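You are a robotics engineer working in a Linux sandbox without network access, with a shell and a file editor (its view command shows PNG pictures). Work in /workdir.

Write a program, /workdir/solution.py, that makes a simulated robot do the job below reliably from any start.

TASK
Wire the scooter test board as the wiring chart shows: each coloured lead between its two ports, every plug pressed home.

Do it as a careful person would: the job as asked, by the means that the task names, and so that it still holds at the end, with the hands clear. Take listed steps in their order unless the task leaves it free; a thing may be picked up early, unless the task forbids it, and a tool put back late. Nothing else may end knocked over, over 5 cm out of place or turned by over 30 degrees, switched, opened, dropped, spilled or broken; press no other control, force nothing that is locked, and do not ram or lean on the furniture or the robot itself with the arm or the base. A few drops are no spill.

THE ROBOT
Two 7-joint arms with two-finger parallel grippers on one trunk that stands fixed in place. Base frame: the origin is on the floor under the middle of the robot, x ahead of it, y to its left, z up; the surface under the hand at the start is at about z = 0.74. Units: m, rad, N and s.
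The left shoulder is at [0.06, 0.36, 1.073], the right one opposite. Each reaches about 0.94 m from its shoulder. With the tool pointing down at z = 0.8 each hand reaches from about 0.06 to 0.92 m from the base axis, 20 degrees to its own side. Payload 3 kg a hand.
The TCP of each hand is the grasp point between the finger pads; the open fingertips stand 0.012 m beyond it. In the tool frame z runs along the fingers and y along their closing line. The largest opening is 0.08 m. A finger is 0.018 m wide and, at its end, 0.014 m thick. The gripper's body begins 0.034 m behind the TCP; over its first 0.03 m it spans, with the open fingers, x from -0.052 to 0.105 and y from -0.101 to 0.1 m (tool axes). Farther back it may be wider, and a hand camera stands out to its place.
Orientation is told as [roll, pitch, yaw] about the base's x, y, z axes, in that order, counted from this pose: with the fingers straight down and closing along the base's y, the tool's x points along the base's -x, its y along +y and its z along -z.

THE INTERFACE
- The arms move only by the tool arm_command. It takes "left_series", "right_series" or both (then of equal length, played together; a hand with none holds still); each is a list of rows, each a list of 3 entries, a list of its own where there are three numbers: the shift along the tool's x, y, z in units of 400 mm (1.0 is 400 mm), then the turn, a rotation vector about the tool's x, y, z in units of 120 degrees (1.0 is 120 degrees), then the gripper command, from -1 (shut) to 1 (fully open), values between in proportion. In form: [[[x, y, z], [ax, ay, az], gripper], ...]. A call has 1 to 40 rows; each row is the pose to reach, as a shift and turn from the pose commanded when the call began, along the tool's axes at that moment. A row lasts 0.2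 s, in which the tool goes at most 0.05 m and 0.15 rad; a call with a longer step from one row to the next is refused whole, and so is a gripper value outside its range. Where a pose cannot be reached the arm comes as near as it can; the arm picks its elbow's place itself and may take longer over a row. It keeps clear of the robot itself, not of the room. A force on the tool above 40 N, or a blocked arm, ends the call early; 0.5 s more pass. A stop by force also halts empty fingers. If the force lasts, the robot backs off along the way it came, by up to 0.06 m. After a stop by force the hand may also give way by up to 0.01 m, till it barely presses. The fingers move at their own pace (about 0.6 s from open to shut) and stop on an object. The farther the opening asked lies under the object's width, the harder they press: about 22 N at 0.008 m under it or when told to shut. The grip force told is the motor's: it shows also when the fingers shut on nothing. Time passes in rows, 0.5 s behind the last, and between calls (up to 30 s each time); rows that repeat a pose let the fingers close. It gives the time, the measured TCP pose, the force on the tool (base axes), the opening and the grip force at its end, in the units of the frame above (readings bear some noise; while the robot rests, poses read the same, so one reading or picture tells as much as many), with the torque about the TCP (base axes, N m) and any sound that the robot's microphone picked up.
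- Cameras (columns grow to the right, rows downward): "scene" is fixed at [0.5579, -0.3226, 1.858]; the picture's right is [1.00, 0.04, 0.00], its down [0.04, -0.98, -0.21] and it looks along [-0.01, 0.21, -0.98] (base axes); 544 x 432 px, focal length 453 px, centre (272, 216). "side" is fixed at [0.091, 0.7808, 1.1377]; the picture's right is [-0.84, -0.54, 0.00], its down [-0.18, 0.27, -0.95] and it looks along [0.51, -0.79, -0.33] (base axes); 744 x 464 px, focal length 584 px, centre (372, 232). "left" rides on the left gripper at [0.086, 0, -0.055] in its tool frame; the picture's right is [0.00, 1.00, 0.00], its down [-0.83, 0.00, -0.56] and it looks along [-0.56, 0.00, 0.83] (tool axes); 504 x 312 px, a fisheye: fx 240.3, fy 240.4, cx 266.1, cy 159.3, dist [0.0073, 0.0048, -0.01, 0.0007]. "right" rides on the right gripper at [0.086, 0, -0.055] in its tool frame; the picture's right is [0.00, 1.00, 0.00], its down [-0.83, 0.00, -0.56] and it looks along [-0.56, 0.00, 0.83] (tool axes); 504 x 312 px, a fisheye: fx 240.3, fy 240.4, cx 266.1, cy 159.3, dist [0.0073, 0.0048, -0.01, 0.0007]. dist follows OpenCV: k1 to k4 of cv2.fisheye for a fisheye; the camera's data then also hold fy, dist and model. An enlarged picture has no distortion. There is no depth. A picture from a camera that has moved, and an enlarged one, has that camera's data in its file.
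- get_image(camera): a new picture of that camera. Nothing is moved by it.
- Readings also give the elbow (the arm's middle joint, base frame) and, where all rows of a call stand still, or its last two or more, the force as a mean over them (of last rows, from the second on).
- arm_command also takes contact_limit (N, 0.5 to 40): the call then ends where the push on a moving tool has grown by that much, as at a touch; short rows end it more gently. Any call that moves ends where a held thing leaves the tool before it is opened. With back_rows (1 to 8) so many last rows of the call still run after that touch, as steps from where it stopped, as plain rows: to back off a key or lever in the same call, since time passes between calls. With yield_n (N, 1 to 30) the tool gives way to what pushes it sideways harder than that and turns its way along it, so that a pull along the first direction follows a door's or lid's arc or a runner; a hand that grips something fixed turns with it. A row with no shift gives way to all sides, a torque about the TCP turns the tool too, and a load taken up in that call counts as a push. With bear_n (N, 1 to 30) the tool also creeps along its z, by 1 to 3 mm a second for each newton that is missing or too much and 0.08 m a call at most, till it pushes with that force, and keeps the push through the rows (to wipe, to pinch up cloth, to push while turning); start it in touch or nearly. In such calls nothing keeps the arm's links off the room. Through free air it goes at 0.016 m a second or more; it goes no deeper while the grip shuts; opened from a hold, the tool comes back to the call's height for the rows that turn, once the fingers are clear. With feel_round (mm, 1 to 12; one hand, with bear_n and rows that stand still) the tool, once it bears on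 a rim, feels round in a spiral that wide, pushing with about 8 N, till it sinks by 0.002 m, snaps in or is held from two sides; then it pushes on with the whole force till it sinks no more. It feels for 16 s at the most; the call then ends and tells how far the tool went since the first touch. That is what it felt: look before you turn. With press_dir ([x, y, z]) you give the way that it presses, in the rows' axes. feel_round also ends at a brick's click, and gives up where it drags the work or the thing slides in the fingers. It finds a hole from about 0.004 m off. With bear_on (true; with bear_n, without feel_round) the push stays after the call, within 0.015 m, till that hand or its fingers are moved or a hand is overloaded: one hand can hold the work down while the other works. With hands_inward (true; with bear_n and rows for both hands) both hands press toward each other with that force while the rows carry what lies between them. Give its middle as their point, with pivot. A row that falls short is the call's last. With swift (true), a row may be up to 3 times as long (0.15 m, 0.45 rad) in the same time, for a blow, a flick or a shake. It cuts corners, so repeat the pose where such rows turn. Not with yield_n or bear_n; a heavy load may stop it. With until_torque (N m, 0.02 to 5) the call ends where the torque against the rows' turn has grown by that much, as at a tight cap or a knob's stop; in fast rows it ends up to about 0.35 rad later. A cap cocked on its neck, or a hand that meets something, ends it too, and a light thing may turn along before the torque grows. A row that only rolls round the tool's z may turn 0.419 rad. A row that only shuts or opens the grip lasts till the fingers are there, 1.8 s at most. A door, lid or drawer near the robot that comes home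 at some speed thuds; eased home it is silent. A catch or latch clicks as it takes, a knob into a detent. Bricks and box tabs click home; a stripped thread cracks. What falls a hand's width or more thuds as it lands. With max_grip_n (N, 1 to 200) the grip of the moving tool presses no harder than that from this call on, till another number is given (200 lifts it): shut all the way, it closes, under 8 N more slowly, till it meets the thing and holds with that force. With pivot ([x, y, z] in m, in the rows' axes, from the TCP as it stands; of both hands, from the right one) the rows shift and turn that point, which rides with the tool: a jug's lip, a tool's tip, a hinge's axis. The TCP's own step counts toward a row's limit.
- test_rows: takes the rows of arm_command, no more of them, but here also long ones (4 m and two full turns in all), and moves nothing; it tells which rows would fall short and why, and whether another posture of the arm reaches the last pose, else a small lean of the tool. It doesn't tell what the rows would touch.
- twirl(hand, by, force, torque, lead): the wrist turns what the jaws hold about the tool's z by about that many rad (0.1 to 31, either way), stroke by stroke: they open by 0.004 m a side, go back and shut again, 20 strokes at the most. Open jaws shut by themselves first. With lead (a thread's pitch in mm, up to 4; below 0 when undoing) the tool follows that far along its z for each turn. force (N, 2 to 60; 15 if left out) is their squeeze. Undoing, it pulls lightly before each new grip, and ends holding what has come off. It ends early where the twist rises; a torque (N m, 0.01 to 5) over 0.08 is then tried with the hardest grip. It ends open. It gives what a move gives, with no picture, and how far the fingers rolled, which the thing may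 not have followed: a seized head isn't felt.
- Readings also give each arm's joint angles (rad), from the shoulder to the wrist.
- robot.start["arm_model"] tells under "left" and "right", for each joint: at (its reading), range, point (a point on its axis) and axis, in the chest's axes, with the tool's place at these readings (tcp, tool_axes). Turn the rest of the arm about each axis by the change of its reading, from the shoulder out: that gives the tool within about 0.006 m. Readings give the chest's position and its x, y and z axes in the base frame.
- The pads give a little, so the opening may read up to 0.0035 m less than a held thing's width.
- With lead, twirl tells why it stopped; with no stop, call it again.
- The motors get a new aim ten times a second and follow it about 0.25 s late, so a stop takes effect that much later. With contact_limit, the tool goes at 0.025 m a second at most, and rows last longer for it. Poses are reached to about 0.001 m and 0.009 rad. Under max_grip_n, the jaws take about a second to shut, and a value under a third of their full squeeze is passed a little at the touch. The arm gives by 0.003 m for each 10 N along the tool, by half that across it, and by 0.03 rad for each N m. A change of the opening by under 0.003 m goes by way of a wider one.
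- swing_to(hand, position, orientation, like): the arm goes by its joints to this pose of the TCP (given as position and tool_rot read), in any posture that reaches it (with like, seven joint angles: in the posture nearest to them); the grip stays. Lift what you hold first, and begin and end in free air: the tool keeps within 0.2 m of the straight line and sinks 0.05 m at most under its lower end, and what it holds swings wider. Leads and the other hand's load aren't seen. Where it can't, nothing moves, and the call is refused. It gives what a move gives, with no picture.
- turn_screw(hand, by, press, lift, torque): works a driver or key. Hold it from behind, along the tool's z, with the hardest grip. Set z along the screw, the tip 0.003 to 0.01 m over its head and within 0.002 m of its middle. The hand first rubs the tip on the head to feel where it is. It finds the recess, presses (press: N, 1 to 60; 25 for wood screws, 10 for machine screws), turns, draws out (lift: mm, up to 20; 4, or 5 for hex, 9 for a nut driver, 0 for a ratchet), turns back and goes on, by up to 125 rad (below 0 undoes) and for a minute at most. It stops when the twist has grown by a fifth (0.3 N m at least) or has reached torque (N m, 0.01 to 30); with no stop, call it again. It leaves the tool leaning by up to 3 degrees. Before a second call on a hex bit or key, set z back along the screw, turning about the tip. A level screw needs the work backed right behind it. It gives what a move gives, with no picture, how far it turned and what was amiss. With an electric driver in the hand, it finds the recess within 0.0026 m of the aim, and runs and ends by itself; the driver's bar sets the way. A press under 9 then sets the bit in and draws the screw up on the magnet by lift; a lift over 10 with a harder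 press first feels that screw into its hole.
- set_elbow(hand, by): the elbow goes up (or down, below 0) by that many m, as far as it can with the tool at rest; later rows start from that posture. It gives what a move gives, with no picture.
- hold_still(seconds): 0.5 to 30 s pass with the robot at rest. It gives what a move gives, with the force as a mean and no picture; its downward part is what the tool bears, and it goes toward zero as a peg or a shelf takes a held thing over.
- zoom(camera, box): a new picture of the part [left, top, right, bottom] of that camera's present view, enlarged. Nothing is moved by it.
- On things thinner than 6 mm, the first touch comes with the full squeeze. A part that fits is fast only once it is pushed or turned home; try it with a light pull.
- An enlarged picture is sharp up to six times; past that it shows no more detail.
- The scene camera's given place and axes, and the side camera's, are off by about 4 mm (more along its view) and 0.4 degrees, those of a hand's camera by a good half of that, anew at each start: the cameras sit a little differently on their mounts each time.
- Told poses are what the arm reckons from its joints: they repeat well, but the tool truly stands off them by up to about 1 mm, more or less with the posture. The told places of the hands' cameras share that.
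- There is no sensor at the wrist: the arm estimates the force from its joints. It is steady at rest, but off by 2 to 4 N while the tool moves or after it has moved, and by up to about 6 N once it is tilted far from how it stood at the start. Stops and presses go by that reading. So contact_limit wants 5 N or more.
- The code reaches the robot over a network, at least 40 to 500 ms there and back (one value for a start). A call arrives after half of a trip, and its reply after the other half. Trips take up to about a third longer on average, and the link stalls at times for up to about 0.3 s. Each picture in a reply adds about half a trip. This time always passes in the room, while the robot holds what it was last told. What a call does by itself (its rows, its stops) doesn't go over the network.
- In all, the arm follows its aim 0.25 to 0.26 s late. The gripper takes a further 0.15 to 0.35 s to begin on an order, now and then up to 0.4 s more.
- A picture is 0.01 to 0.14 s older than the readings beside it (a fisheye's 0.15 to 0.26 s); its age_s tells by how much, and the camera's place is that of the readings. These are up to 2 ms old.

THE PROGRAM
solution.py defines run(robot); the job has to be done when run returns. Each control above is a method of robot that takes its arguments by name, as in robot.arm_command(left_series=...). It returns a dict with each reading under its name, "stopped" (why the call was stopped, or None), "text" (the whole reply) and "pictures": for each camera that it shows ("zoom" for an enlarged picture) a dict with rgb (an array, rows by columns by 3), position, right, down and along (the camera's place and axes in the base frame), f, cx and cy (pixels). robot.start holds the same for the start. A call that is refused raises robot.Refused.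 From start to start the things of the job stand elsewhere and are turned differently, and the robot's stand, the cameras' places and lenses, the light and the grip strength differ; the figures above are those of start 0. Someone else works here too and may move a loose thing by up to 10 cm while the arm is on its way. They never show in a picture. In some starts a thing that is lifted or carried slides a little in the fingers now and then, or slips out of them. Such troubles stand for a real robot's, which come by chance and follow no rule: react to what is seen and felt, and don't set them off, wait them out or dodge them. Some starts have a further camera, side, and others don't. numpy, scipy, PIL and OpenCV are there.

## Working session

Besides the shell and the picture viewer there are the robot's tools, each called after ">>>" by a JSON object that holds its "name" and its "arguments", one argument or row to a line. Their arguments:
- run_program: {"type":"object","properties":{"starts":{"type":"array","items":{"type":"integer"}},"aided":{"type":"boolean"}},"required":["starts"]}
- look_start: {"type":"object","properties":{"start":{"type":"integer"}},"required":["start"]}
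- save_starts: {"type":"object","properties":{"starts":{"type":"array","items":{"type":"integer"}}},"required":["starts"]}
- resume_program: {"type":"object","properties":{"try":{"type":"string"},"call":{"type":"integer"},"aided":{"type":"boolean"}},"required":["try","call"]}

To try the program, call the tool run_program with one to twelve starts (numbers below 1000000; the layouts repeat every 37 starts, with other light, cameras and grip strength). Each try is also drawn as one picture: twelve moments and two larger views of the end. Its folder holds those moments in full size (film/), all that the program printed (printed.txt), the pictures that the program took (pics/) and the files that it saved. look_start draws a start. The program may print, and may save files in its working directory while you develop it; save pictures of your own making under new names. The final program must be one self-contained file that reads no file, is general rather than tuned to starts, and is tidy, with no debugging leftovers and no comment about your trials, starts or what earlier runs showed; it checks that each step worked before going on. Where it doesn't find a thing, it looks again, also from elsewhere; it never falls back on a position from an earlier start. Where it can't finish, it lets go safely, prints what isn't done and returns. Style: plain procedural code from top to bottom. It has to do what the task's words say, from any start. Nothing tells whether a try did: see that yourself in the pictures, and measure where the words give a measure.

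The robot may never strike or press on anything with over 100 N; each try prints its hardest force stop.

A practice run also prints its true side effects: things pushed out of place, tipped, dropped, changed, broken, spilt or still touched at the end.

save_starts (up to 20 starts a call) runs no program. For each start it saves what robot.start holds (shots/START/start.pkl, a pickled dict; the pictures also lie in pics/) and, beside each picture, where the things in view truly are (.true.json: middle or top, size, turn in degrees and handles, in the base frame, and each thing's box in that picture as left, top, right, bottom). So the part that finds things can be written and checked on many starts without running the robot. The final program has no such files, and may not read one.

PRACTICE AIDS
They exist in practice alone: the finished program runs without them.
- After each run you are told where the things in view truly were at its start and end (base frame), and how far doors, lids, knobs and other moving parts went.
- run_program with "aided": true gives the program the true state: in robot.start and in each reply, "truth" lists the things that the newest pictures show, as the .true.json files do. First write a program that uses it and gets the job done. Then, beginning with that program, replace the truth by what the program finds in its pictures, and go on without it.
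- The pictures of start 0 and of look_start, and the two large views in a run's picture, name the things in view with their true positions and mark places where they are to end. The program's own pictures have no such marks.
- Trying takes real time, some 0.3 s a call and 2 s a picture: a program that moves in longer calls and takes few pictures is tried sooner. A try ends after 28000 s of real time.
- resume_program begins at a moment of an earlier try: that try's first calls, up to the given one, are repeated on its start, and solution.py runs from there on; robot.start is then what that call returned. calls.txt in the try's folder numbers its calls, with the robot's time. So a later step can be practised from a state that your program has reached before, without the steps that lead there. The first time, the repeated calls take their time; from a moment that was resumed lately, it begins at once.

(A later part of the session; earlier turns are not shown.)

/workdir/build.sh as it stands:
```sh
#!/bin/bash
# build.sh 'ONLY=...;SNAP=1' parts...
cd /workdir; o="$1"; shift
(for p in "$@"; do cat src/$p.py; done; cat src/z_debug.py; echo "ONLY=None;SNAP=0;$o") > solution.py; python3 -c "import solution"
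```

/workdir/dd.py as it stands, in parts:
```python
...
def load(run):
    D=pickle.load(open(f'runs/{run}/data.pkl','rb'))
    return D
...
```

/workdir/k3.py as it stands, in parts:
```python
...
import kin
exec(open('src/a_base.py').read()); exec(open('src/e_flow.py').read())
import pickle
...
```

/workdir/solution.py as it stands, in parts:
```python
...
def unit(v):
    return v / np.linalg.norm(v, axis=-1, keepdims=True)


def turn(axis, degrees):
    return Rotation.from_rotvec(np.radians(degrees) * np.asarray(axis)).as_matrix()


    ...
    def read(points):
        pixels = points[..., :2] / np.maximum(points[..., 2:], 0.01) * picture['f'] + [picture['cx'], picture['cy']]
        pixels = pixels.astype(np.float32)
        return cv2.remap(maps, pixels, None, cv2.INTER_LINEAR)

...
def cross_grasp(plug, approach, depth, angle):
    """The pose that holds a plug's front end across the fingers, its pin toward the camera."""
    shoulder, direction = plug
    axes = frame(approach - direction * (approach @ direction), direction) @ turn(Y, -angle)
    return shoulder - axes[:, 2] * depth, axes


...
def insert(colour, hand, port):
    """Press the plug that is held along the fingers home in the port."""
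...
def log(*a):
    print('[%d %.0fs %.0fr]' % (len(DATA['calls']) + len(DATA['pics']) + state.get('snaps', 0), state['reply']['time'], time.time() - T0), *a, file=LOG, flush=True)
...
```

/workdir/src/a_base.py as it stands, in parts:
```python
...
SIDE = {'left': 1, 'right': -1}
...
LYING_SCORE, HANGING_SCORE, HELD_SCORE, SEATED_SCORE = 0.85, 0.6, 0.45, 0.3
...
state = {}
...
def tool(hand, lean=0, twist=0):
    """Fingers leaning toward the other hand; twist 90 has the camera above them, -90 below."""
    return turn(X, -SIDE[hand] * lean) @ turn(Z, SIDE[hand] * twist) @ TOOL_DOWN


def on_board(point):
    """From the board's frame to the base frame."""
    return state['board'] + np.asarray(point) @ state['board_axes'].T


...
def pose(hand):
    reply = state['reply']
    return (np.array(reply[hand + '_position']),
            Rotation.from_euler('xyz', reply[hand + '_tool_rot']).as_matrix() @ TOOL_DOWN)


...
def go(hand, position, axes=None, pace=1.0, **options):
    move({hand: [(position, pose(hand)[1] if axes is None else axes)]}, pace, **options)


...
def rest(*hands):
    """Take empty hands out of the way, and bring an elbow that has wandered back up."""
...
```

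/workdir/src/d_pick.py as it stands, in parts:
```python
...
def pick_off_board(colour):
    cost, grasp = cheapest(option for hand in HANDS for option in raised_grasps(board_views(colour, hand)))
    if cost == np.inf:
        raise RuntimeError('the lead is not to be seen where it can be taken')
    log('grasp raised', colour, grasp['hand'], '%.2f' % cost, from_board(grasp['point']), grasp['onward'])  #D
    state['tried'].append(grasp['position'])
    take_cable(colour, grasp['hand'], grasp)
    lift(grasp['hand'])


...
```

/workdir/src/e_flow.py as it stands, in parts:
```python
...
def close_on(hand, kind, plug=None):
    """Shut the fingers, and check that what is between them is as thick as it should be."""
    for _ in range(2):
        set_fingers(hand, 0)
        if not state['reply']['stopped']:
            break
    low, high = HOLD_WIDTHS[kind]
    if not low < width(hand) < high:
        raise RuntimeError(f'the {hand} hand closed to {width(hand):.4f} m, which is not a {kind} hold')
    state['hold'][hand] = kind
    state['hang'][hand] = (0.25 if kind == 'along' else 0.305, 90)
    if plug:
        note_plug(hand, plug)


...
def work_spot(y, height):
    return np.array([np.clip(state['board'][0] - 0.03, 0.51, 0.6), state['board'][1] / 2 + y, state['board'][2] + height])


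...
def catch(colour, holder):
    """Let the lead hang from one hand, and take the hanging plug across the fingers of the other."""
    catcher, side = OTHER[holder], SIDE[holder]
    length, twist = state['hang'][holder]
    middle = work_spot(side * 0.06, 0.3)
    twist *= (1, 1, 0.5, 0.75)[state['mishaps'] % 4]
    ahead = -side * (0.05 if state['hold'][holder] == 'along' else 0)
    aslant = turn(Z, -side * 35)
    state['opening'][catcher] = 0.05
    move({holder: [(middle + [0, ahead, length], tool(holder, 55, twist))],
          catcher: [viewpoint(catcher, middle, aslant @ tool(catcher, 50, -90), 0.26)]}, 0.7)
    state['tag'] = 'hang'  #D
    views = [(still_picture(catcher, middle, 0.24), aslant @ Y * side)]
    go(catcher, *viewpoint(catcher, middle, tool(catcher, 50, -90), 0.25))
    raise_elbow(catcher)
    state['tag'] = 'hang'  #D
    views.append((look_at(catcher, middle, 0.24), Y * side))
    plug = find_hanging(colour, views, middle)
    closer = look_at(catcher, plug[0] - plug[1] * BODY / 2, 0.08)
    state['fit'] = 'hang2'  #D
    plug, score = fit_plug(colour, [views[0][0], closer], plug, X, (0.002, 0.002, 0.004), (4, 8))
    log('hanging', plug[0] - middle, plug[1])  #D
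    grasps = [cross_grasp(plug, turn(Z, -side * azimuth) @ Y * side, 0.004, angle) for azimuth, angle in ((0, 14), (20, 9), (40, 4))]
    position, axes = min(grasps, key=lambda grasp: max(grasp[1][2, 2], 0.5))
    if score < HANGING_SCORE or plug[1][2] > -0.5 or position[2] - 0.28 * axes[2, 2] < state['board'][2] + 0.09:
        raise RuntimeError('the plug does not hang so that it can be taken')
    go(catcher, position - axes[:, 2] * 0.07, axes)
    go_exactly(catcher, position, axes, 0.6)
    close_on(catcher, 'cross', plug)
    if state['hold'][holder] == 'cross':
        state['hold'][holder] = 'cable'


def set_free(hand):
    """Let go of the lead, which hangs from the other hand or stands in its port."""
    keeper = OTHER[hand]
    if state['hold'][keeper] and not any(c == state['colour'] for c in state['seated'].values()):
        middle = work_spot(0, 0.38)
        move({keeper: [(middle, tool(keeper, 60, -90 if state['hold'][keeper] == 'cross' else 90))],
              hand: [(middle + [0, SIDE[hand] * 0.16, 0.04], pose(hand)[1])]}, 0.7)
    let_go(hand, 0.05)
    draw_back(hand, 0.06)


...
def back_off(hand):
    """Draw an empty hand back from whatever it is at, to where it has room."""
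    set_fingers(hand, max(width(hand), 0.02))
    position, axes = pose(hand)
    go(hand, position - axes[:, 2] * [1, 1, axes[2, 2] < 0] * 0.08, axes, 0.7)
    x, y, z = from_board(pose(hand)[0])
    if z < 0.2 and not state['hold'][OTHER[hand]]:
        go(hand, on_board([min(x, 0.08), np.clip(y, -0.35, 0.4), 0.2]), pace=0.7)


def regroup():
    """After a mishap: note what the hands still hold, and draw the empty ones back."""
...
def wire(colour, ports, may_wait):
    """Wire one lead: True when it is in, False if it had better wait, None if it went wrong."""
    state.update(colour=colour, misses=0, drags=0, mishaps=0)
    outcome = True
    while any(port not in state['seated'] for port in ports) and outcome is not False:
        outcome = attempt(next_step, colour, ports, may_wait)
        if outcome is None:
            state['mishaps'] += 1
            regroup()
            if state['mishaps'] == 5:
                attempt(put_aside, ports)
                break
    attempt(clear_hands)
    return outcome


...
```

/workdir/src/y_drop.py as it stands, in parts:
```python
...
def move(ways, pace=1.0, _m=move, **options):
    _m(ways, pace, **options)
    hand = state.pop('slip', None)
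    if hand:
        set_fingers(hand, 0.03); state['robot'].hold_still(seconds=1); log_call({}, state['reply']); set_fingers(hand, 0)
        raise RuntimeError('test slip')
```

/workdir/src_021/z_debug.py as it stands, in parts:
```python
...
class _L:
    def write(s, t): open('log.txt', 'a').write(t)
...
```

```bash
cd /workdir; cat > hs2.py <<'EOF'
import sys,glob,re,numpy as np
sys.path.insert(0,'.')
import solution as S
V=[]
for r in sys.argv[1:]:
  for f in sorted(glob.glob(f'runs/{r}_*/log.txt')):
    L=open(f).read().split('\n')
    for i,l in enumerate(L):
        if '] step ' in l: st=eval(re.search(r'\{.*\}',l).group()); 
        if '] hanging ' in l:
            v=np.array(re.sub(r'[\[\]]',' ',l.split('hanging')[1]).split(),float)
            holder=[h for h in st if st[h]][0]; s=1 if holder=='left' else -1
            plug=(v[:3],S.unit(v[3:]))
            g=[S.cross_grasp(plug, S.turn(S.Z,-s*az)@S.Y*s,0.004,a)[1][2,2] for az,a in ((0,14),(20,9),(40,4),(40,-3),(60,4))]
            nxt=''
            for m in L[i+1:i+12]:
                if '] step' in m: break
                if 'MISHAP' in m or 'fell short' in m or 'leant' in m or 'limit' in m: nxt+=m[m.index(']')+1:][:70]+'|'
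            k=int(np.argmin(np.maximum(g[:3],0.5)))
            V.append((g[k],k,np.round(g,2),np.round(v[3:]*[1,s,1],2),np.round(v[:3]*[1,s,1],3),st[holder],holder[0],f[5:16],l.split(' ')[0],nxt))
V.sort(key=lambda v:-v[0]); print(len(V))
for v in V[:34]: print('%.2f'%v[0],*v[1:])
print(np.percentile([v[0] for v in V],[1,10,50,90,99]))
EOF
python3 hs2.py 015 021 022 | cut -c1-260
```

```text
481
0.73 0 [0.73 0.91 0.81 0.74 0.55] [ 0.38  0.77 -0.51] [-0.025  0.003  0.024] cross r 022_start38 [1376 
0.72 0 [0.72 0.8  0.73 0.65 0.59] [ 0.34  0.62 -0.7 ] [-0.006  0.004  0.061] cable l 022_start96 [1025 
0.64 2 [0.82 0.81 0.64 0.56 0.45] [ 0.18  0.69 -0.7 ] [0.027 0.005 0.03 ] cross r 022_start96 [1077  MISHAP purple the left hand does not reach its aim|
0.61 2 [0.82 0.78 0.61 0.52 0.43] [ 0.14  0.68 -0.72] [0.025 0.006 0.014] along r 022_start96 [949 
0.60 2 [0.91 0.89 0.6  0.54 0.37] [ 0.15  0.86 -0.5 ] [ 0.043 -0.026  0.033] along r 022_start38 [1249  MISHAP purple the plug does not hang so that it can be taken|
0.58 2 [0.69 0.68 0.58 0.48 0.47] [ 0.22  0.52 -0.83] [ 0.007 -0.004  0.036] along l 022_start63 [638 
0.57 2 [0.71 0.69 0.57 0.47 0.44] [ 0.18  0.54 -0.83] [ 0.006 -0.006  0.031] along l 022_start63 [306 
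0.55 2 [0.9  0.79 0.55 0.47 0.34] [ 0.05  0.77 -0.64] [-0.036 -0.004  0.025] cross r 022_start38 [1179  MISHAP purple the left hand does not reach its aim|
0.55 2 [0.9  0.79 0.55 0.47 0.34] [ 0.05  0.77 -0.64] [-0.036 -0.004  0.025] cross r 022_start38 [1193  MISHAP purple the left hand does not reach its aim|
0.54 0 [0.54 0.71 0.82 0.75 0.78] [ 0.57  0.55 -0.61] [0.018 0.007 0.024] cross r 022_start38 [1209 
0.53 0 [0.53 0.74 0.9  0.84 0.76] [ 0.58  0.64 -0.5 ] [-0.002  0.005  0.024] cross r 022_start38 [1360      stopped in row 17 (left hand): the arm was blocked; the commanded| MISHAP purple a move was stopped: stopped in row 17 (left hand): the |     stopped in
0.51 2 [0.65 0.62 0.51 0.41 0.41] [ 0.17  0.46 -0.87] [-0.012 -0.003  0.016] along r 021_start72 [394 
0.51 2 [0.86 0.73 0.51 0.42 0.32] [ 0.    0.71 -0.71] [0.008 0.007 0.023] cross r 022_start96 [1093  MISHAP purple the left hand does not reach its aim|
0.50 0 [0.5  0.64 0.73 0.65 0.75] [ 0.57  0.44 -0.7 ] [0.05  0.008 0.062] cable l 022_start38 [1342 
0.50 1 [0.7  0.5  0.27 0.17 0.1 ] [-0.24  0.54 -0.8 ] [ 0.014 -0.005  0.016] along r 022_start63 [870 
0.50 2 [0.9  0.75 0.5  0.42 0.3 ] [-0.02  0.77 -0.64] [ 0.021 -0.008  0.019] along r 022_start38 [1398  MISHAP purple the left hand does not reach its aim|
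0.49 2 [0.61 0.59 0.49 0.39 0.41] [ 0.18  0.42 -0.89] [-0.01  -0.014  0.023] cross l 022_start96 [303 
0.49 0 [0.49 0.41 0.29 0.17 0.22] [ 0.03  0.27 -0.96] [ 0.006 -0.002  0.003] along r 021_start72 [557 
0.49 0 [ 0.49  0.31  0.11 -0.   -0.01] [-0.27  0.29 -0.92] [-0.003  0.017  0.03 ] cable r 022_start63 [596 
0.49 1 [0.63 0.49 0.31 0.2  0.18] [-0.1   0.43 -0.9 ] [ 0.021 -0.02   0.017] along l 022_start78 [814 
0.49 1 [0.7  0.49 0.26 0.16 0.09] [-0.26  0.54 -0.8 ] [ 0.016 -0.006  0.011] along l 022_start42 [238 
0.49 0 [0.49 0.37 0.22 0.11 0.14] [-0.07  0.27 -0.96] [-0.003  0.018  0.1  ] cable l 022_start62 [265 
0.49 0 [0.49 0.4  0.28 0.16 0.21] [ 0.02  0.26 -0.96] [0.007 0.002 0.006] along r 021_start45 [441 
0.49 0 [0.49 0.39 0.27 0.15 0.2 ] [-0.    0.26 -0.96] [0.006 0.004 0.006] along r 022_start78 [578 
0.49 0 [0.49 0.4  0.28 0.16 0.21] [ 0.02  0.26 -0.96] [-0.     0.003  0.004] along l 021_start72 [180 
0.49 1 [0.65 0.49 0.28 0.17 0.13] [-0.17  0.47 -0.87] [-0.002 -0.004  0.011] along r 022_start40 [740 
0.49 0 [0.49 0.39 0.26 0.15 0.19] [ 0.    0.26 -0.97] [0.006 0.004 0.004] along r 015_start50 [214 
0.48 0 [0.48 0.39 0.27 0.15 0.2 ] [ 0.01  0.26 -0.97] [0.005 0.006 0.005] along r 022_start68 [848 
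0.48 0 [0.48 0.39 0.26 0.14 0.19] [-0.    0.26 -0.97] [0.002 0.001 0.002] along r 021_start43 [473 
0.48 0 [0.48 0.41 0.3  0.18 0.24] [ 0.06  0.26 -0.96] [ 0.038 -0.002  0.011] along r 015_start44 [569 
0.48 0 [0.48 0.4  0.27 0.16 0.21] [ 0.02  0.26 -0.97] [0.008 0.004 0.006] along r 015_start60 [544 
0.48 0 [0.48 0.39 0.27 0.16 0.21] [ 0.02  0.25 -0.97] [0.009 0.006 0.004] along r 022_start62 [492 
0.48 0 [0.48 0.39 0.26 0.14 0.19] [-0.    0.25 -0.97] [0.005 0.007 0.006] along r 021_start59 [452 
0.48 0 [0.48 0.39 0.26 0.14 0.19] [ 0.    0.25 -0.97] [0.006 0.004 0.004] along r 015_start51 [501 
[-0.0689  0.1546  0.2063  0.468   0.5846]
```

```bash
cd /workdir; cp -r src src_022; python3 - <<'EOF'
import re
def sub(f,a,b):
    s=open('src/'+f).read(); assert s.count(a)==1,(f,a,s.count(a)); open('src/'+f,'w').write(s.replace(a,b))
sub('e_flow.py',"""    twist *= (1, 1, 0.5, 0.75)[state['mishaps'] % 4]
    ahead = -side * (0.05 if state['hold'][holder] == 'along' else 0)
""","""    swivel, share = ((0, 1), (45, 1), (0, 0.5), (-30, 0.75))[state['catches'] % 4]
    state['catches'] += 1
    swivel = turn(Z, side * swivel)
    ahead = -side * (0.05 if state['hold'][holder] == 'along' else 0)
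""")
sub('e_flow.py',"""    move({holder: [(middle + [0, ahead, length], tool(holder, 55, twist))],""",
"""    move({holder: [(middle + swivel @ [0, ahead, length], swivel @ tool(holder, 55, twist * share))],""")
sub('e_flow.py',"""    if score < HANGING_SCORE or plug[1][2] > -0.5 or position[2] - 0.28 * axes[2, 2] < state['board'][2] + 0.09:
""","""    awkward = plug[1][2] > -0.5 or plug[1][1] * side > 0.58 or position[2] - 0.28 * axes[2, 2] < state['board'][2] + 0.09
    if score < HANGING_SCORE or awkward:
""")
sub('e_flow.py',"""    state['hold'][hand] = kind
    state['hang'][hand]""","""    state['hold'][hand], state['catches'] = kind, 0
    state['hang'][hand]""")
sub('e_flow.py',"""        middle = work_spot(0, 0.38)
        move({keeper""","""        middle = work_spot(0, 0.38)
        gap = np.clip(np.linalg.norm(pose(hand)[0] - pose(keeper)[0]) - 0.06, 0.08, 0.16)
        move({keeper""")
sub('e_flow.py',"""(middle + [0, SIDE[hand] * 0.16, 0.04], pose(hand)[1])""","""(middle + [0, SIDE[hand] * gap, 0.04], pose(hand)[1])""")
sub('e_flow.py',"""        go(hand, on_board([min(x, 0.08), np.clip(y, -0.35, 0.4), 0.2]), pace=0.7)
""","""        go(hand, on_board([min(x, 0.08), np.clip(y, -0.35, 0.4), 0.2]), pace=0.7)
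    if max(abs(state['reply'][hand + '_joint angles'][joint]) for joint in (2, 4)) > 2:
        rest(hand)
""")
sub('e_flow.py',"""            if state['mishaps'] == 5:""","""            if state['mishaps'] >= 5:""")
sub('d_pick.py',"""    if cost == np.inf:
        raise RuntimeError('the lead is not to be seen""","""    if cost > 8:
        state['mishaps'] += 2
        raise RuntimeError('the lead is not to be seen""")
EOF
python3 - <<'EOF'
import pickle,glob,numpy as np
for f in sorted(glob.glob('/workdir/runs/021_*/data.pkl'))[:12]:
    D=pickle.load(open(f,'rb'))
    J=np.array([[c[h+'_joint angles'] for h in ('left','right')] for c in D['calls']])
    print(f[-20:-9],np.round(np.abs(J).max(0)[:,[0,2,4]].ravel(),2))
EOF
grep -h "aim\|blocked" runs/022_start38/log.txt runs/022_start96/log.txt runs/022_start68/log.txt | cut -c1-420 | head -20
```

```text
021_start41 [1.76 1.93 2.43 1.86 2.   2.29]
021_start43 [2.64 2.12 2.59 0.62 0.74 2.  ]
021_start45 [0.9  0.72 2.28 0.6  0.72 1.94]
021_start47 [2.59 2.27 2.74 1.02 1.07 2.18]
021_start48 [1.77 1.26 2.28 1.99 1.31 2.17]
021_start55 [1.02 0.94 2.29 1.11 0.65 2.34]
021_start58 [1.06 1.02 2.3  2.81 2.2  2.34]
021_start59 [1.33 0.99 2.31 2.13 2.2  2.48]
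021_start69 [1.53 1.16 2.27 1.84 1.33 2.35]
021_start70 [1.16 0.92 2.26 1.82 1.25 2.49]
021_start72 [2.54 2.35 2.85 2.69 2.21 2.38]
021_start94 [2.13 2.15 2.52 0.9  1.01 2.11]
[582 1126s 1739r] MISHAP green the left hand does not reach its aim
[779 1509s 2359r] MISHAP purple the left hand does not reach its aim
[795 1533s 2399r] MISHAP purple the left hand does not reach its aim
[809 1556s 2438r] MISHAP purple the left hand does not reach its aim
[825 1580s 2479r] MISHAP purple the left hand does not reach its aim
[1183 2318s 3756r] MISHAP purple the left hand does not reach its aim
[1197 2339s 3791r] MISHAP purple the left hand does not reach its aim
[1361 2665s 4299r]     stopped in row 17 (left hand): the arm was blocked; the commanded pose is now the measured one ['the left wrist leant on something, up to 13 N'] ('left', [0.5846, -0.0484, 1.0557], [-4.3, -5.4, -2.3], 0.0499, [0.628, 1.007, -0.459, 1.323, 2.018, 2.407, -3.063])
[1361 2665s 4299r] MISHAP purple a move was stopped: stopped in row 17 (left hand): the arm was blocked; the commanded pose is now the measured one
[1364 2669s 4304r]     stopped in row 2 (left hand): the arm was blocked (hand on something outside); the commanded pose is now the m ['the left wrist leant on something, up to 39 N', 'hardest press of base, trunk or arm so far: 38 N'] ('left', [0.5735, -0.0474, 1.0583], [-3.2, -4.8, -0.6], 0.0499, [0.646, 0.97, -0.464, 1.382, 1.991, 2.414, -3.089])
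[1364 2669s 4304r] MISHAP purple a move was stopped: stopped in row 2 (left hand): the arm was blocked (hand on something outside); the commanded pose is now the measured one
[1402 2747s 4420r] MISHAP purple the left hand does not reach its aim
[894 1466s 2555r] MISHAP purple the left hand does not reach its aim
[915 1489s 2599r] MISHAP purple the left hand does not reach its aim
[1047 1685s 2932r] MISHAP purple the left hand does not reach its aim
[1063 1704s 2969r] MISHAP purple the left hand does not reach its aim
[1081 1726s 3005r] MISHAP purple the left hand does not reach its aim
[1097 1746s 3043r] MISHAP purple the left hand does not reach its aim
[1113 1766s 3080r] MISHAP purple the left hand does not reach its aim
[1305 2068s 3680r] MISHAP purple the left hand does not reach its aim
```

```bash
cd /workdir; python3 - <<'EOF'
def sub(f,a,b):
    s=open('src/'+f).read(); assert s.count(a)==1,(f,a,s.count(a)); open('src/'+f,'w').write(s.replace(a,b))
sub('e_flow.py',"""    if max(abs(state['reply'][hand + '_joint angles'][joint]) for joint in (2, 4)) > 2:
        rest(hand)
""","""    rest(hand)
""")
sub('e_flow.py',"""    state.update(colour=colour, misses=0, drags=0, mishaps=0)""","""    state.update(colour=colour, misses=0, drags=0, catches=0, mishaps=0)""")
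EOF
./build.sh "ONLY=None;SNAP=1;CAP=9000" a_base b_board c_plug d_pick e_flow; grep -c TEST solution.py
```

```text
0
```

>>> {"name": "run_program", "arguments": {
  "starts": [111,112,113,114,115,116,117,118,119,120,123,124]
}}

```text
start 111: the program ran to its end; ended at 1201 s after 687 calls; force stops 0; side effects: none; picture: runs/023_start111/film.png
truly, at the start (base frame, m): orange patch lead middle [0.646, 0.169, 0.743]; orange plug middle [0.499, 0.165, 0.746], turned -88.0 degrees; orange plug middle [0.793, 0.173, 0.746], turned -88.0 degrees; yellow patch lead middle [0.618, 0.204, 0.743]; yellow plug middle [0.471, 0.198, 0.746], turned -88.0 degrees; yellow plug middle [0.765, 0.21, 0.746], turned -88.0 degrees; purple patch lead middle [0.637, 0.26, 0.743]; purple plug middle [0.49, 0.262, 0.746], turned -91.0 degrees; purple plug middle [0.784, 0.257, 0.746], turned -91.0 degrees; brown patch lead middle [0.629, 0.314, 0.743]; brown plug middle [0.481, 0.32, 0.746], turned -92.0 degrees; brown plug middle [0.776, 0.308, 0.746], turned -92.0 degrees; black patch lead middle [0.625, 0.378, 0.743]; black plug middle [0.479, 0.388, 0.746], turned -94.0 degrees; black plug middle [0.772, 0.368, 0.746], turned -94.0 degrees; green patch lead middle [0.638, -0.321, 0.743]
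truly, at the end (base frame, m): orange patch lead middle [0.645, -0.194, 0.813]; orange plug middle [0.603, -0.214, 0.777], turned -78.0 degrees; orange plug middle [0.602, -0.163, 0.777], turned -102.0 degrees; yellow patch lead middle [0.608, 0.086, 0.818]; yellow plug middle [0.548, 0.102, 0.777], turned -97.0 degrees; yellow plug middle [0.602, 0.111, 0.777], turned -91.0 degrees; purple patch lead middle [0.589, -0.131, 0.823]; purple plug middle [0.549, -0.171, 0.777], turned -92.0 degrees; purple plug middle [0.548, -0.082, 0.777], turned -97.0 degrees; brown patch lead middle [0.644, -0.015, 0.814]; brown plug middle [0.602, -0.052, 0.777], turned -99.0 degrees; brown plug middle [0.602, 0.036, 0.777], turned -91.0 degrees; black patch lead middle [0.613, -0.179, 0.826]; black plug middle [0.548, -0.209, 0.777], turned -95.0 degrees; black plug middle [0.602, -0.126, 0.777], turned -98.0 degrees; green patch lead middle [0.611, -0.181, 0.821]
All leads are wired.

start 112: the program ran to its end; ended at 1171 s after 713 calls; force stops 0; side effects: none; picture: runs/023_start112/film.png
truly, at the start (base frame, m): orange patch lead middle [0.601, 0.162, 0.743]; orange plug middle [0.454, 0.157, 0.746], turned -88.0 degrees; orange plug middle [0.748, 0.167, 0.746], turned -88.0 degrees; yellow patch lead middle [0.629, 0.233, 0.743]; yellow plug middle [0.482, 0.236, 0.746], turned -91.0 degrees; yellow plug middle [0.776, 0.231, 0.746], turned -91.0 degrees; purple patch lead middle [0.635, 0.277, 0.743]; purple plug middle [0.487, 0.275, 0.746], turned -89.0 degrees; purple plug middle [0.782, 0.279, 0.746], turned -89.0 degrees; brown patch lead middle [0.632, 0.329, 0.743]; brown plug middle [0.485, 0.325, 0.746], turned -88.0 degrees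; brown plug middle [0.779, 0.333, 0.746], turned -88.0 degrees; black patch lead middle [0.619, 0.378, 0.743]; black plug middle [0.472, 0.392, 0.746], turned -95.0 degrees; black plug middle [0.765, 0.365, 0.746], turned -95.0 degrees; green patch lead middle [0.65, -0.317, 0.743]
truly, at the end (base frame, m): orange patch lead middle [0.646, -0.195, 0.814]; orange plug middle [0.603, -0.214, 0.777], turned -85.0 degrees; orange plug middle [0.603, -0.163, 0.777], turned -97.0 degrees; yellow patch lead middle [0.612, 0.091, 0.815]; yellow plug middle [0.548, 0.102, 0.777], turned -87.0 degrees; yellow plug middle [0.603, 0.111, 0.777], turned -101.0 degrees; purple patch lead middle [0.59, -0.132, 0.822]; purple plug middle [0.548, -0.171, 0.777], turned -87.0 degrees; purple plug middle [0.549, -0.082, 0.777], turned -101.0 degrees; brown patch lead middle [0.645, -0.01, 0.811]; brown plug middle [0.602, -0.052, 0.777], turned -94.0 degrees; brown plug middle [0.603, 0.036, 0.777], turned -97.0 degrees; black patch lead middle [0.616, -0.173, 0.821]; black plug middle [0.548, -0.209, 0.777], turned -94.0 degrees; black plug middle [0.603, -0.126, 0.777], turned -97.0 degrees; green patch lead middle [0.611, -0.182, 0.822]
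next_step: the right hand has lost its hold
All leads are wired.

start 113: the program ran to its end; ended at 1274 s after 682 calls; force stops 0; side effects: none; picture: runs/023_start113/film.png
truly, at the start (base frame, m): orange patch lead middle [0.612, 0.231, 0.743]; orange plug middle [0.465, 0.222, 0.746], turned -87.0 degrees; orange plug middle [0.759, 0.239, 0.746], turned -87.0 degrees; yellow patch lead middle [0.591, 0.276, 0.743]; yellow plug middle [0.443, 0.272, 0.746], turned -88.0 degrees; yellow plug middle [0.738, 0.279, 0.746], turned -88.0 degrees; purple patch lead middle [0.565, 0.332, 0.743]; purple plug middle [0.418, 0.338, 0.746], turned -92.0 degrees; purple plug middle [0.712, 0.325, 0.746], turned -92.0 degrees; brown patch lead middle [0.6, 0.373, 0.743]; brown plug middle [0.453, 0.374, 0.746], turned -90.0 degrees; brown plug middle [0.747, 0.373, 0.746], turned -90.0 degrees; black patch lead middle [0.536, 0.411, 0.743]; black plug middle [0.389, 0.414, 0.746], turned -91.0 degrees; black plug middle [0.683, 0.408, 0.746], turned -91.0 degrees; green patch lead middle [0.55, -0.268, 0.743]
truly, at the end (base frame, m): orange patch lead middle [0.592, -0.141, 0.801]; orange plug middle [0.552, -0.164, 0.777], turned -88.0 degrees; orange plug middle [0.552, -0.114, 0.777], turned -99.0 degrees; yellow patch lead middle [0.561, 0.141, 0.806]; yellow plug middle [0.498, 0.152, 0.777], turned -92.0 degrees; yellow plug middle [0.552, 0.161, 0.777], turned -98.0 degrees; purple patch lead middle [0.539, -0.071, 0.819]; purple plug middle [0.498, -0.121, 0.777], turned -86.0 degrees; purple plug middle [0.498, -0.032, 0.777], turned -100.0 degrees; brown patch lead middle [0.591, 0.036, 0.799]; brown plug middle [0.552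, -0.002, 0.777], turned -92.0 degrees; brown plug middle [0.552, 0.086, 0.777], turned -99.0 degrees; black patch lead middle [0.556, -0.111, 0.808]; black plug middle [0.498, -0.159, 0.777], turned -86.0 degrees; black plug middle [0.552, -0.076, 0.777], turned -101.0 degrees; green patch lead middle [0.561, -0.133, 0.818]
All leads are wired.

start 114: the program ran to its end; ended at 1237 s after 669 calls; force stops 0; side effects: none; picture: runs/023_start114/film.png
truly, at the start (base frame, m): orange patch lead middle [0.651, 0.108, 0.743]; orange plug middle [0.503, 0.109, 0.746], turned -91.0 degrees; orange plug middle [0.798, 0.106, 0.746], turned -91.0 degrees; yellow patch lead middle [0.698, 0.168, 0.743]; yellow plug middle [0.552, 0.185, 0.746], turned -97.0 degrees; yellow plug middle [0.844, 0.151, 0.746], turned -97.0 degrees; purple patch lead middle [0.645, 0.228, 0.743]; purple plug middle [0.498, 0.237, 0.746], turned -93.0 degrees; purple plug middle [0.792, 0.22, 0.746], turned -93.0 degrees; brown patch lead middle [0.71, 0.276, 0.743]; brown plug middle [0.563, 0.281, 0.746], turned -92.0 degrees; brown plug middle [0.857, 0.272, 0.746], turned -92.0 degrees; black patch lead middle [0.642, 0.332, 0.743]; black plug middle [0.495, 0.324, 0.746], turned -87.0 degrees; black plug middle [0.789, 0.34, 0.746], turned -87.0 degrees; green patch lead middle [0.686, -0.378, 0.743]
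truly, at the end (base frame, m): orange patch lead middle [0.695, -0.246, 0.813]; orange plug middle [0.653, -0.264, 0.777], turned -96.0 degrees; orange plug middle [0.653, -0.213, 0.777], turned -94.0 degrees; yellow patch lead middle [0.658, 0.037, 0.818]; yellow plug middle [0.599, 0.052, 0.777], turned -95.0 degrees; yellow plug middle [0.653, 0.061, 0.777], turned -98.0 degrees; purple patch lead middle [0.64, -0.182, 0.823]; purple plug middle [0.599, -0.221, 0.777], turned -94.0 degrees; purple plug middle [0.599, -0.132, 0.777], turned -96.0 degrees; brown patch lead middle [0.693, -0.064, 0.81]; brown plug middle [0.652, -0.102, 0.777], turned -95.0 degrees; brown plug middle [0.652, -0.014, 0.777], turned -96.0 degrees; black patch lead middle [0.664, -0.229, 0.826]; black plug middle [0.598, -0.259, 0.777], turned -85.0 degrees; black plug middle [0.653, -0.176, 0.777], turned -101.0 degrees; green patch lead middle [0.66, -0.232, 0.823]
All leads are wired.

start 115: the program ran to its end; ended at 1469 s after 789 calls; force stops 0; side effects: none; picture: runs/023_start115/film.png
truly, at the start (base frame, m): orange patch lead middle [0.758, 0.233, 0.743]; orange plug middle [0.611, 0.221, 0.746], turned -85.0 degrees; orange plug middle [0.904, 0.244, 0.746], turned -85.0 degrees; yellow patch lead middle [0.713, 0.253, 0.743]; yellow plug middle [0.568, 0.239, 0.746], turned -90.0 degrees; yellow plug middle [0.854, 0.294, 0.754], turned -66.0 degrees; purple patch lead middle [0.739, 0.294, 0.743]; purple plug middle [0.592, 0.291, 0.746], turned -89.0 degrees; purple plug middle [0.886, 0.299, 0.746], turned -88.0 degrees; brown patch lead middle [0.75, 0.351, 0.743]; brown plug middle [0.603, 0.363, 0.746], turned -94.0 degrees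; brown plug middle [0.897, 0.34, 0.746], turned -94.0 degrees; black patch lead middle [0.759, 0.436, 0.743]; black plug middle [0.613, 0.447, 0.746], turned -94.0 degrees; black plug middle [0.906, 0.426, 0.746], turned -94.0 degrees; green patch lead middle [0.715, -0.27, 0.743]
truly, at the end (base frame, m): orange patch lead middle [0.745, -0.146, 0.811]; orange plug middle [0.703, -0.163, 0.777], turned -86.0 degrees; orange plug middle [0.703, -0.113, 0.777], turned -100.0 degrees; yellow patch lead middle [0.715, 0.151, 0.807]; yellow plug middle [0.648, 0.152, 0.777], turned -96.0 degrees; yellow plug middle [0.702, 0.161, 0.777], turned -81.0 degrees; purple patch lead middle [0.689, -0.081, 0.823]; purple plug middle [0.648, -0.121, 0.777], turned -95.0 degrees; purple plug middle [0.648, -0.032, 0.777], turned -95.0 degrees; brown patch lead middle [0.743, 0.055, 0.814]; brown plug middle [0.702, -0.001, 0.777], turned -76.0 degrees; brown plug middle [0.702, 0.087, 0.777], turned -99.0 degrees; black patch lead middle [0.713, -0.131, 0.825]; black plug middle [0.648, -0.158, 0.777], turned -80.0 degrees; black plug middle [0.702, -0.076, 0.777], turned -104.0 degrees; green patch lead middle [0.711, -0.131, 0.82]
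All leads are wired.

start 116: the program ran to its end; ended at 1128 s after 688 calls; force stops 0; side effects: none; picture: runs/023_start116/film.png
truly, at the start (base frame, m): orange patch lead middle [0.674, 0.219, 0.743]; orange plug middle [0.526, 0.221, 0.746], turned -91.0 degrees; orange plug middle [0.821, 0.217, 0.746], turned -91.0 degrees; yellow patch lead middle [0.712, 0.286, 0.743]; yellow plug middle [0.565, 0.291, 0.746], turned -92.0 degrees; yellow plug middle [0.859, 0.282, 0.746], turned -91.0 degrees; purple patch lead middle [0.638, 0.313, 0.743]; purple plug middle [0.491, 0.323, 0.746], turned -95.0 degrees; purple plug middle [0.785, 0.308, 0.746], turned -91.0 degrees; brown patch lead middle [0.654, 0.361, 0.743]; brown plug middle [0.507, 0.358, 0.746], turned -89.0 degrees; brown plug middle [0.802, 0.364, 0.746], turned -89.0 degrees; black patch lead middle [0.698, 0.413, 0.743]; black plug middle [0.551, 0.428, 0.746], turned -96.0 degrees; black plug middle [0.844, 0.399, 0.746], turned -96.0 degrees; green patch lead middle [0.667, -0.269, 0.743]
truly, at the end (base frame, m): orange patch lead middle [0.693, -0.141, 0.799]; orange plug middle [0.652, -0.164, 0.777], turned -87.0 degrees; orange plug middle [0.652, -0.113, 0.777], turned -100.0 degrees; yellow patch lead middle [0.658, 0.143, 0.79]; yellow plug middle [0.598, 0.152, 0.777], turned -80.0 degrees; yellow plug middle [0.652, 0.161, 0.777], turned -99.0 degrees; purple patch lead middle [0.639, -0.071, 0.817]; purple plug middle [0.598, -0.121, 0.777], turned -89.0 degrees; purple plug middle [0.598, -0.032, 0.777], turned -99.0 degrees; brown patch lead middle [0.692, 0.036, 0.801]; brown plug middle [0.652, -0.002, 0.777], turned -91.0 degrees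; brown plug middle [0.652, 0.086, 0.777], turned -99.0 degrees; black patch lead middle [0.664, -0.124, 0.805]; black plug middle [0.598, -0.159, 0.777], turned -90.0 degrees; black plug middle [0.652, -0.076, 0.777], turned -100.0 degrees; green patch lead middle [0.661, -0.131, 0.813]
All leads are wired.

start 117: the program ran to its end; ended at 1208 s after 674 calls; force stops 0; side effects: none; picture: runs/023_start117/film.png
truly, at the start (base frame, m): orange patch lead middle [0.649, 0.117, 0.743]; orange plug middle [0.502, 0.127, 0.746], turned -94.0 degrees; orange plug middle [0.796, 0.106, 0.746], turned -94.0 degrees; yellow patch lead middle [0.607, 0.167, 0.743]; yellow plug middle [0.46, 0.175, 0.746], turned -93.0 degrees; yellow plug middle [0.754, 0.158, 0.746], turned -93.0 degrees; purple patch lead middle [0.659, 0.225, 0.743]; purple plug middle [0.512, 0.229, 0.746], turned -91.0 degrees; purple plug middle [0.806, 0.222, 0.746], turned -91.0 degrees; brown patch lead middle [0.616, 0.273, 0.743]; brown plug middle [0.469, 0.269, 0.746], turned -88.0 degrees; brown plug middle [0.763, 0.277, 0.746], turned -89.0 degrees; black patch lead middle [0.598, 0.357, 0.743]; black plug middle [0.453, 0.333, 0.746], turned -81.0 degrees; black plug middle [0.744, 0.38, 0.746], turned -81.0 degrees; green patch lead middle [0.628, -0.364, 0.743]
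truly, at the end (base frame, m): orange patch lead middle [0.645, -0.244, 0.814]; orange plug middle [0.603, -0.263, 0.777], turned -91.0 degrees; orange plug middle [0.602, -0.213, 0.777], turned -98.0 degrees; yellow patch lead middle [0.61, 0.039, 0.818]; yellow plug middle [0.548, 0.052, 0.777], turned -86.0 degrees; yellow plug middle [0.602, 0.061, 0.777], turned -101.0 degrees; purple patch lead middle [0.59, -0.181, 0.822]; purple plug middle [0.548, -0.221, 0.777], turned -93.0 degrees; purple plug middle [0.549, -0.132, 0.777], turned -98.0 degrees; brown patch lead middle [0.644, -0.063, 0.813]; brown plug middle [0.602, -0.102, 0.777], turned -88.0 degrees; brown plug middle [0.602, -0.014, 0.777], turned -101.0 degrees; black patch lead middle [0.614, -0.228, 0.825]; black plug middle [0.548, -0.258, 0.777], turned -88.0 degrees; black plug middle [0.602, -0.176, 0.777], turned -99.0 degrees; green patch lead middle [0.61, -0.229, 0.821]
All leads are wired.

start 118: the program ran to its end; ended at 1402 s after 762 calls; force stops 0; side effects: none; picture: runs/023_start118/film.png
truly, at the start (base frame, m): orange patch lead middle [0.608, 0.224, 0.743]; orange plug middle [0.46, 0.217, 0.746], turned -87.0 degrees; orange plug middle [0.755, 0.231, 0.746], turned -87.0 degrees; yellow patch lead middle [0.576, 0.266, 0.743]; yellow plug middle [0.429, 0.262, 0.746], turned -88.0 degrees; yellow plug middle [0.723, 0.271, 0.746], turned -88.0 degrees; purple patch lead middle [0.552, 0.319, 0.743]; purple plug middle [0.405, 0.322, 0.746], turned -91.0 degrees; purple plug middle [0.699, 0.315, 0.746], turned -91.0 degrees; brown patch lead middle [0.606, 0.372, 0.743]; brown plug middle [0.458, 0.369, 0.746], turned -89.0 degrees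; brown plug middle [0.753, 0.375, 0.746], turned -89.0 degrees; black patch lead middle [0.589, 0.446, 0.743]; black plug middle [0.445, 0.473, 0.746], turned -101.0 degrees; black plug middle [0.734, 0.418, 0.746], turned -101.0 degrees; green patch lead middle [0.602, -0.257, 0.743]
truly, at the end (base frame, m): orange patch lead middle [0.594, -0.14, 0.81]; orange plug middle [0.552, -0.164, 0.777], turned -87.0 degrees; orange plug middle [0.552, -0.113, 0.777], turned -100.0 degrees; yellow patch lead middle [0.558, 0.139, 0.817]; yellow plug middle [0.498, 0.152, 0.777], turned -86.0 degrees; yellow plug middle [0.552, 0.161, 0.777], turned -100.0 degrees; purple patch lead middle [0.539, -0.077, 0.822]; purple plug middle [0.498, -0.121, 0.777], turned -86.0 degrees; purple plug middle [0.498, -0.032, 0.777], turned -103.0 degrees; brown patch lead middle [0.593, 0.036, 0.808]; brown plug middle [0.552, -0.001, 0.777], turned -87.0 degrees; brown plug middle [0.552, 0.087, 0.777], turned -100.0 degrees; black patch lead middle [0.567, -0.131, 0.82]; black plug middle [0.498, -0.158, 0.777], turned -88.0 degrees; black plug middle [0.552, -0.076, 0.777], turned -101.0 degrees; green patch lead middle [0.556, -0.138, 0.809]
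All leads are wired.

start 119: the program ran to its end; ended at 1186 s after 715 calls; force stops 0; side effects: none; picture: runs/023_start119/film.png
truly, at the start (base frame, m): orange patch lead middle [0.701, 0.13, 0.743]; orange plug middle [0.554, 0.143, 0.746], turned -95.0 degrees; orange plug middle [0.848, 0.117, 0.746], turned -95.0 degrees; yellow patch lead middle [0.639, 0.179, 0.743]; yellow plug middle [0.492, 0.176, 0.746], turned -89.0 degrees; yellow plug middle [0.786, 0.183, 0.746], turned -89.0 degrees; purple patch lead middle [0.698, 0.232, 0.743]; purple plug middle [0.551, 0.23, 0.746], turned -89.0 degrees; purple plug middle [0.845, 0.234, 0.746], turned -89.0 degrees; brown patch lead middle [0.696, 0.279, 0.743]; brown plug middle [0.549, 0.275, 0.746], turned -88.0 degrees; brown plug middle [0.843, 0.284, 0.746], turned -88.0 degrees; black patch lead middle [0.646, 0.342, 0.743]; black plug middle [0.5, 0.323, 0.746], turned -83.0 degrees; black plug middle [0.792, 0.361, 0.746], turned -83.0 degrees; green patch lead middle [0.703, -0.361, 0.743]
truly, at the end (base frame, m): orange patch lead middle [0.695, -0.246, 0.814]; orange plug middle [0.653, -0.264, 0.777], turned -94.0 degrees; orange plug middle [0.653, -0.213, 0.777], turned -97.0 degrees; yellow patch lead middle [0.659, 0.037, 0.817]; yellow plug middle [0.599, 0.052, 0.777], turned -96.0 degrees; yellow plug middle [0.652, 0.061, 0.777], turned -89.0 degrees; purple patch lead middle [0.641, -0.179, 0.822]; purple plug middle [0.599, -0.221, 0.777], turned -93.0 degrees; purple plug middle [0.599, -0.132, 0.777], turned -97.0 degrees; brown patch lead middle [0.694, -0.064, 0.809]; brown plug middle [0.652, -0.101, 0.777], turned -94.0 degrees; brown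 plug middle [0.652, -0.013, 0.777], turned -95.0 degrees; black patch lead middle [0.664, -0.23, 0.825]; black plug middle [0.598, -0.259, 0.777], turned -88.0 degrees; black plug middle [0.653, -0.176, 0.777], turned -103.0 degrees; green patch lead middle [0.661, -0.231, 0.822]
All leads are wired.

start 120: the program ran to its end; ended at 1275 s after 727 calls; force stops 0; side effects: none; picture: runs/023_start120/film.png
truly, at the start (base frame, m): orange patch lead middle [0.742, 0.127, 0.743]; orange plug middle [0.594, 0.122, 0.746], turned -88.0 degrees; orange plug middle [0.889, 0.132, 0.746], turned -88.0 degrees; yellow patch lead middle [0.737, 0.176, 0.743]; yellow plug middle [0.59, 0.178, 0.746], turned -91.0 degrees; yellow plug middle [0.884, 0.174, 0.746], turned -91.0 degrees; purple patch lead middle [0.699, 0.207, 0.743]; purple plug middle [0.551, 0.209, 0.746], turned -91.0 degrees; purple plug middle [0.846, 0.205, 0.746], turned -91.0 degrees; brown patch lead middle [0.717, 0.242, 0.743]; brown plug middle [0.57, 0.247, 0.746], turned -92.0 degrees; brown plug middle [0.865, 0.238, 0.746], turned -92.0 degrees; black patch lead middle [0.687, 0.285, 0.743]; black plug middle [0.539, 0.286, 0.746], turned -90.0 degrees; black plug middle [0.834, 0.284, 0.746], turned -90.0 degrees; green patch lead middle [0.722, -0.359, 0.743]
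truly, at the end (base frame, m): orange patch lead middle [0.745, -0.245, 0.813]; orange plug middle [0.703, -0.264, 0.777], turned -97.0 degrees; orange plug middle [0.703, -0.213, 0.777], turned -97.0 degrees; yellow patch lead middle [0.712, 0.045, 0.805]; yellow plug middle [0.648, 0.052, 0.777], turned -92.0 degrees; yellow plug middle [0.703, 0.061, 0.777], turned -85.0 degrees; purple patch lead middle [0.691, -0.181, 0.822]; purple plug middle [0.649, -0.221, 0.777], turned -94.0 degrees; purple plug middle [0.649, -0.132, 0.777], turned -98.0 degrees; brown patch lead middle [0.745, -0.062, 0.813]; brown plug middle [0.703, -0.102, 0.777], turned -77.0 degrees; brown plug middle [0.702, -0.014, 0.777], turned -100.0 degrees; black patch lead middle [0.716, -0.222, 0.82]; black plug middle [0.649, -0.258, 0.777], turned -101.0 degrees; black plug middle [0.703, -0.176, 0.777], turned -96.0 degrees; green patch lead middle [0.713, -0.233, 0.822]
All leads are wired.

start 123: the program ran to its end; ended at 2540 s after 1557 calls; force stops 0; side effects: none; picture: runs/023_start123/film.png
truly, at the start (base frame, m): orange patch lead middle [0.612, 0.189, 0.743]; orange plug middle [0.464, 0.192, 0.746], turned -91.0 degrees; orange plug middle [0.759, 0.187, 0.746], turned -91.0 degrees; yellow patch lead middle [0.605, 0.235, 0.743]; yellow plug middle [0.458, 0.239, 0.746], turned -92.0 degrees; yellow plug middle [0.752, 0.23, 0.746], turned -92.0 degrees; purple patch lead middle [0.607, 0.283, 0.743]; purple plug middle [0.46, 0.283, 0.746], turned -90.0 degrees; purple plug middle [0.754, 0.282, 0.746], turned -90.0 degrees; brown patch lead middle [0.614, 0.316, 0.743]; brown plug middle [0.466, 0.316, 0.746], turned -90.0 degrees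; brown plug middle [0.761, 0.316, 0.746], turned -90.0 degrees; black patch lead middle [0.626, 0.374, 0.743]; black plug middle [0.479, 0.377, 0.746], turned -91.0 degrees; black plug middle [0.773, 0.37, 0.746], turned -91.0 degrees; green patch lead middle [0.606, -0.326, 0.743]
truly, at the end (base frame, m): orange patch lead middle [0.643, -0.194, 0.814]; orange plug middle [0.602, -0.214, 0.777], turned -84.0 degrees; orange plug middle [0.602, -0.163, 0.777], turned -104.0 degrees; yellow patch lead middle [0.61, 0.089, 0.819]; yellow plug middle [0.548, 0.102, 0.777], turned -79.0 degrees; yellow plug middle [0.602, 0.111, 0.777], turned -98.0 degrees; purple patch lead middle [0.589, -0.131, 0.823]; purple plug middle [0.548, -0.171, 0.777], turned -87.0 degrees; purple plug middle [0.548, -0.082, 0.777], turned -99.0 degrees; brown patch lead middle [0.643, -0.01, 0.811]; brown plug middle [0.602, -0.052, 0.777], turned -86.0 degrees; brown plug middle [0.602, 0.037, 0.777], turned -104.0 degrees; black patch lead middle [0.613, -0.179, 0.826]; black plug middle [0.548, -0.208, 0.777], turned -87.0 degrees; black plug middle [0.602, -0.126, 0.777], turned -104.0 degrees; green patch lead middle [0.609, -0.18, 0.822]
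next_step: the left hand does not reach its aim
next_step: the plug came out again
next_step: the plug came out again
next_step: the plug came out again
next_step: the left hand closed to 0.0000 m, which is not a cross hold
next_step: a move was stopped: stopped in row 16 (left hand): the arm was blocked (hand on something outside); the commanded pose is now the measured one
back_off: a move was stopped: stopped in row 3 (left hand): the arm was blocked (hand on something outside); the commanded pose is now the measured one
next_step: the plug does not hang so that it can be taken
next_step: the plug does not hang so that it can be taken
next_step: the left hand closed to 0.0000 m, which is not a cross hold
next_step: the left hand closed to 0.0000 m, which is not a cross hold
next_step: no plug is seen hanging
next_step: no plug is seen hanging
next_step: no plug is seen hanging
next_step: no plug is seen hanging
next_step: no plug is seen hanging
next_step: the left hand closed to 0.0000 m, which is not a cross hold
next_step: the left hand closed to 0.0000 m, which is not a cross hold
next_step: the left hand closed to 0.0000 m, which is not a cross hold
next_step: the left hand closed to 0.0000 m, which is not a cross hold
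next_step: the left hand closed to 0.0000 m, which is not a cross hold
next_step: no plug is seen hanging
next_step: the plug does not hang so that it can be taken
next_step: no plug is seen hanging
next_step: no plug is seen hanging
next_step: no plug is seen hanging
next_step: the left hand closed to 0.0000 m, which is not a cross hold
next_step: the plug does not hang so that it can be taken
next_step: the left hand closed to 0.0000 m, which is not a cross hold
next_step: the left hand closed to 0.0000 m, which is not a cross hold
next_step: the left hand closed to 0.0000 m, which is not a cross hold
Not done: these leads are not home in both ports: blue

start 124: the program ran to its end; ended at 1276 s after 695 calls; force stops 0; side effects: none; picture: runs/023_start124/film.png
truly, at the start (base frame, m): orange patch lead middle [0.682, 0.136, 0.744]; orange plug middle [0.535, 0.155, 0.746], turned -99.0 degrees; orange plug middle [0.83, 0.136, 0.746], turned -84.0 degrees; yellow patch lead middle [0.667, 0.145, 0.743]; yellow plug middle [0.525, 0.109, 0.746], turned -78.0 degrees; yellow plug middle [0.808, 0.181, 0.746], turned -77.0 degrees; purple patch lead middle [0.673, 0.217, 0.743]; purple plug middle [0.525, 0.215, 0.746], turned -89.0 degrees; purple plug middle [0.82, 0.22, 0.746], turned -89.0 degrees; brown patch lead middle [0.657, 0.253, 0.743]; brown plug middle [0.51, 0.25, 0.746], turned -89.0 degrees; brown plug middle [0.804, 0.255, 0.746], turned -89.0 degrees; black patch lead middle [0.699, 0.335, 0.743]; black plug middle [0.555, 0.306, 0.746], turned -78.0 degrees; black plug middle [0.843, 0.365, 0.746], turned -78.0 degrees; green patch lead middle [0.675, -0.371, 0.743]
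truly, at the end (base frame, m): orange patch lead middle [0.695, -0.244, 0.803]; orange plug middle [0.652, -0.263, 0.777], turned -104.0 degrees; orange plug middle [0.653, -0.214, 0.777], turned -81.0 degrees; yellow patch lead middle [0.662, 0.041, 0.812]; yellow plug middle [0.598, 0.052, 0.777], turned -93.0 degrees; yellow plug middle [0.652, 0.061, 0.777], turned -97.0 degrees; purple patch lead middle [0.641, -0.174, 0.819]; purple plug middle [0.598, -0.221, 0.777], turned -94.0 degrees; purple plug middle [0.598, -0.132, 0.777], turned -97.0 degrees; brown patch lead middle [0.693, -0.063, 0.799]; brown plug middle [0.652, -0.101, 0.777], turned -95.0 degrees; brown plug middle [0.652, -0.014, 0.777], turned -95.0 degrees; black patch lead middle [0.655, -0.212, 0.807]; black plug middle [0.598, -0.259, 0.777], turned -92.0 degrees; black plug middle [0.652, -0.176, 0.777], turned -95.0 degrees; green patch lead middle [0.663, -0.232, 0.816]
All leads are wired.
```

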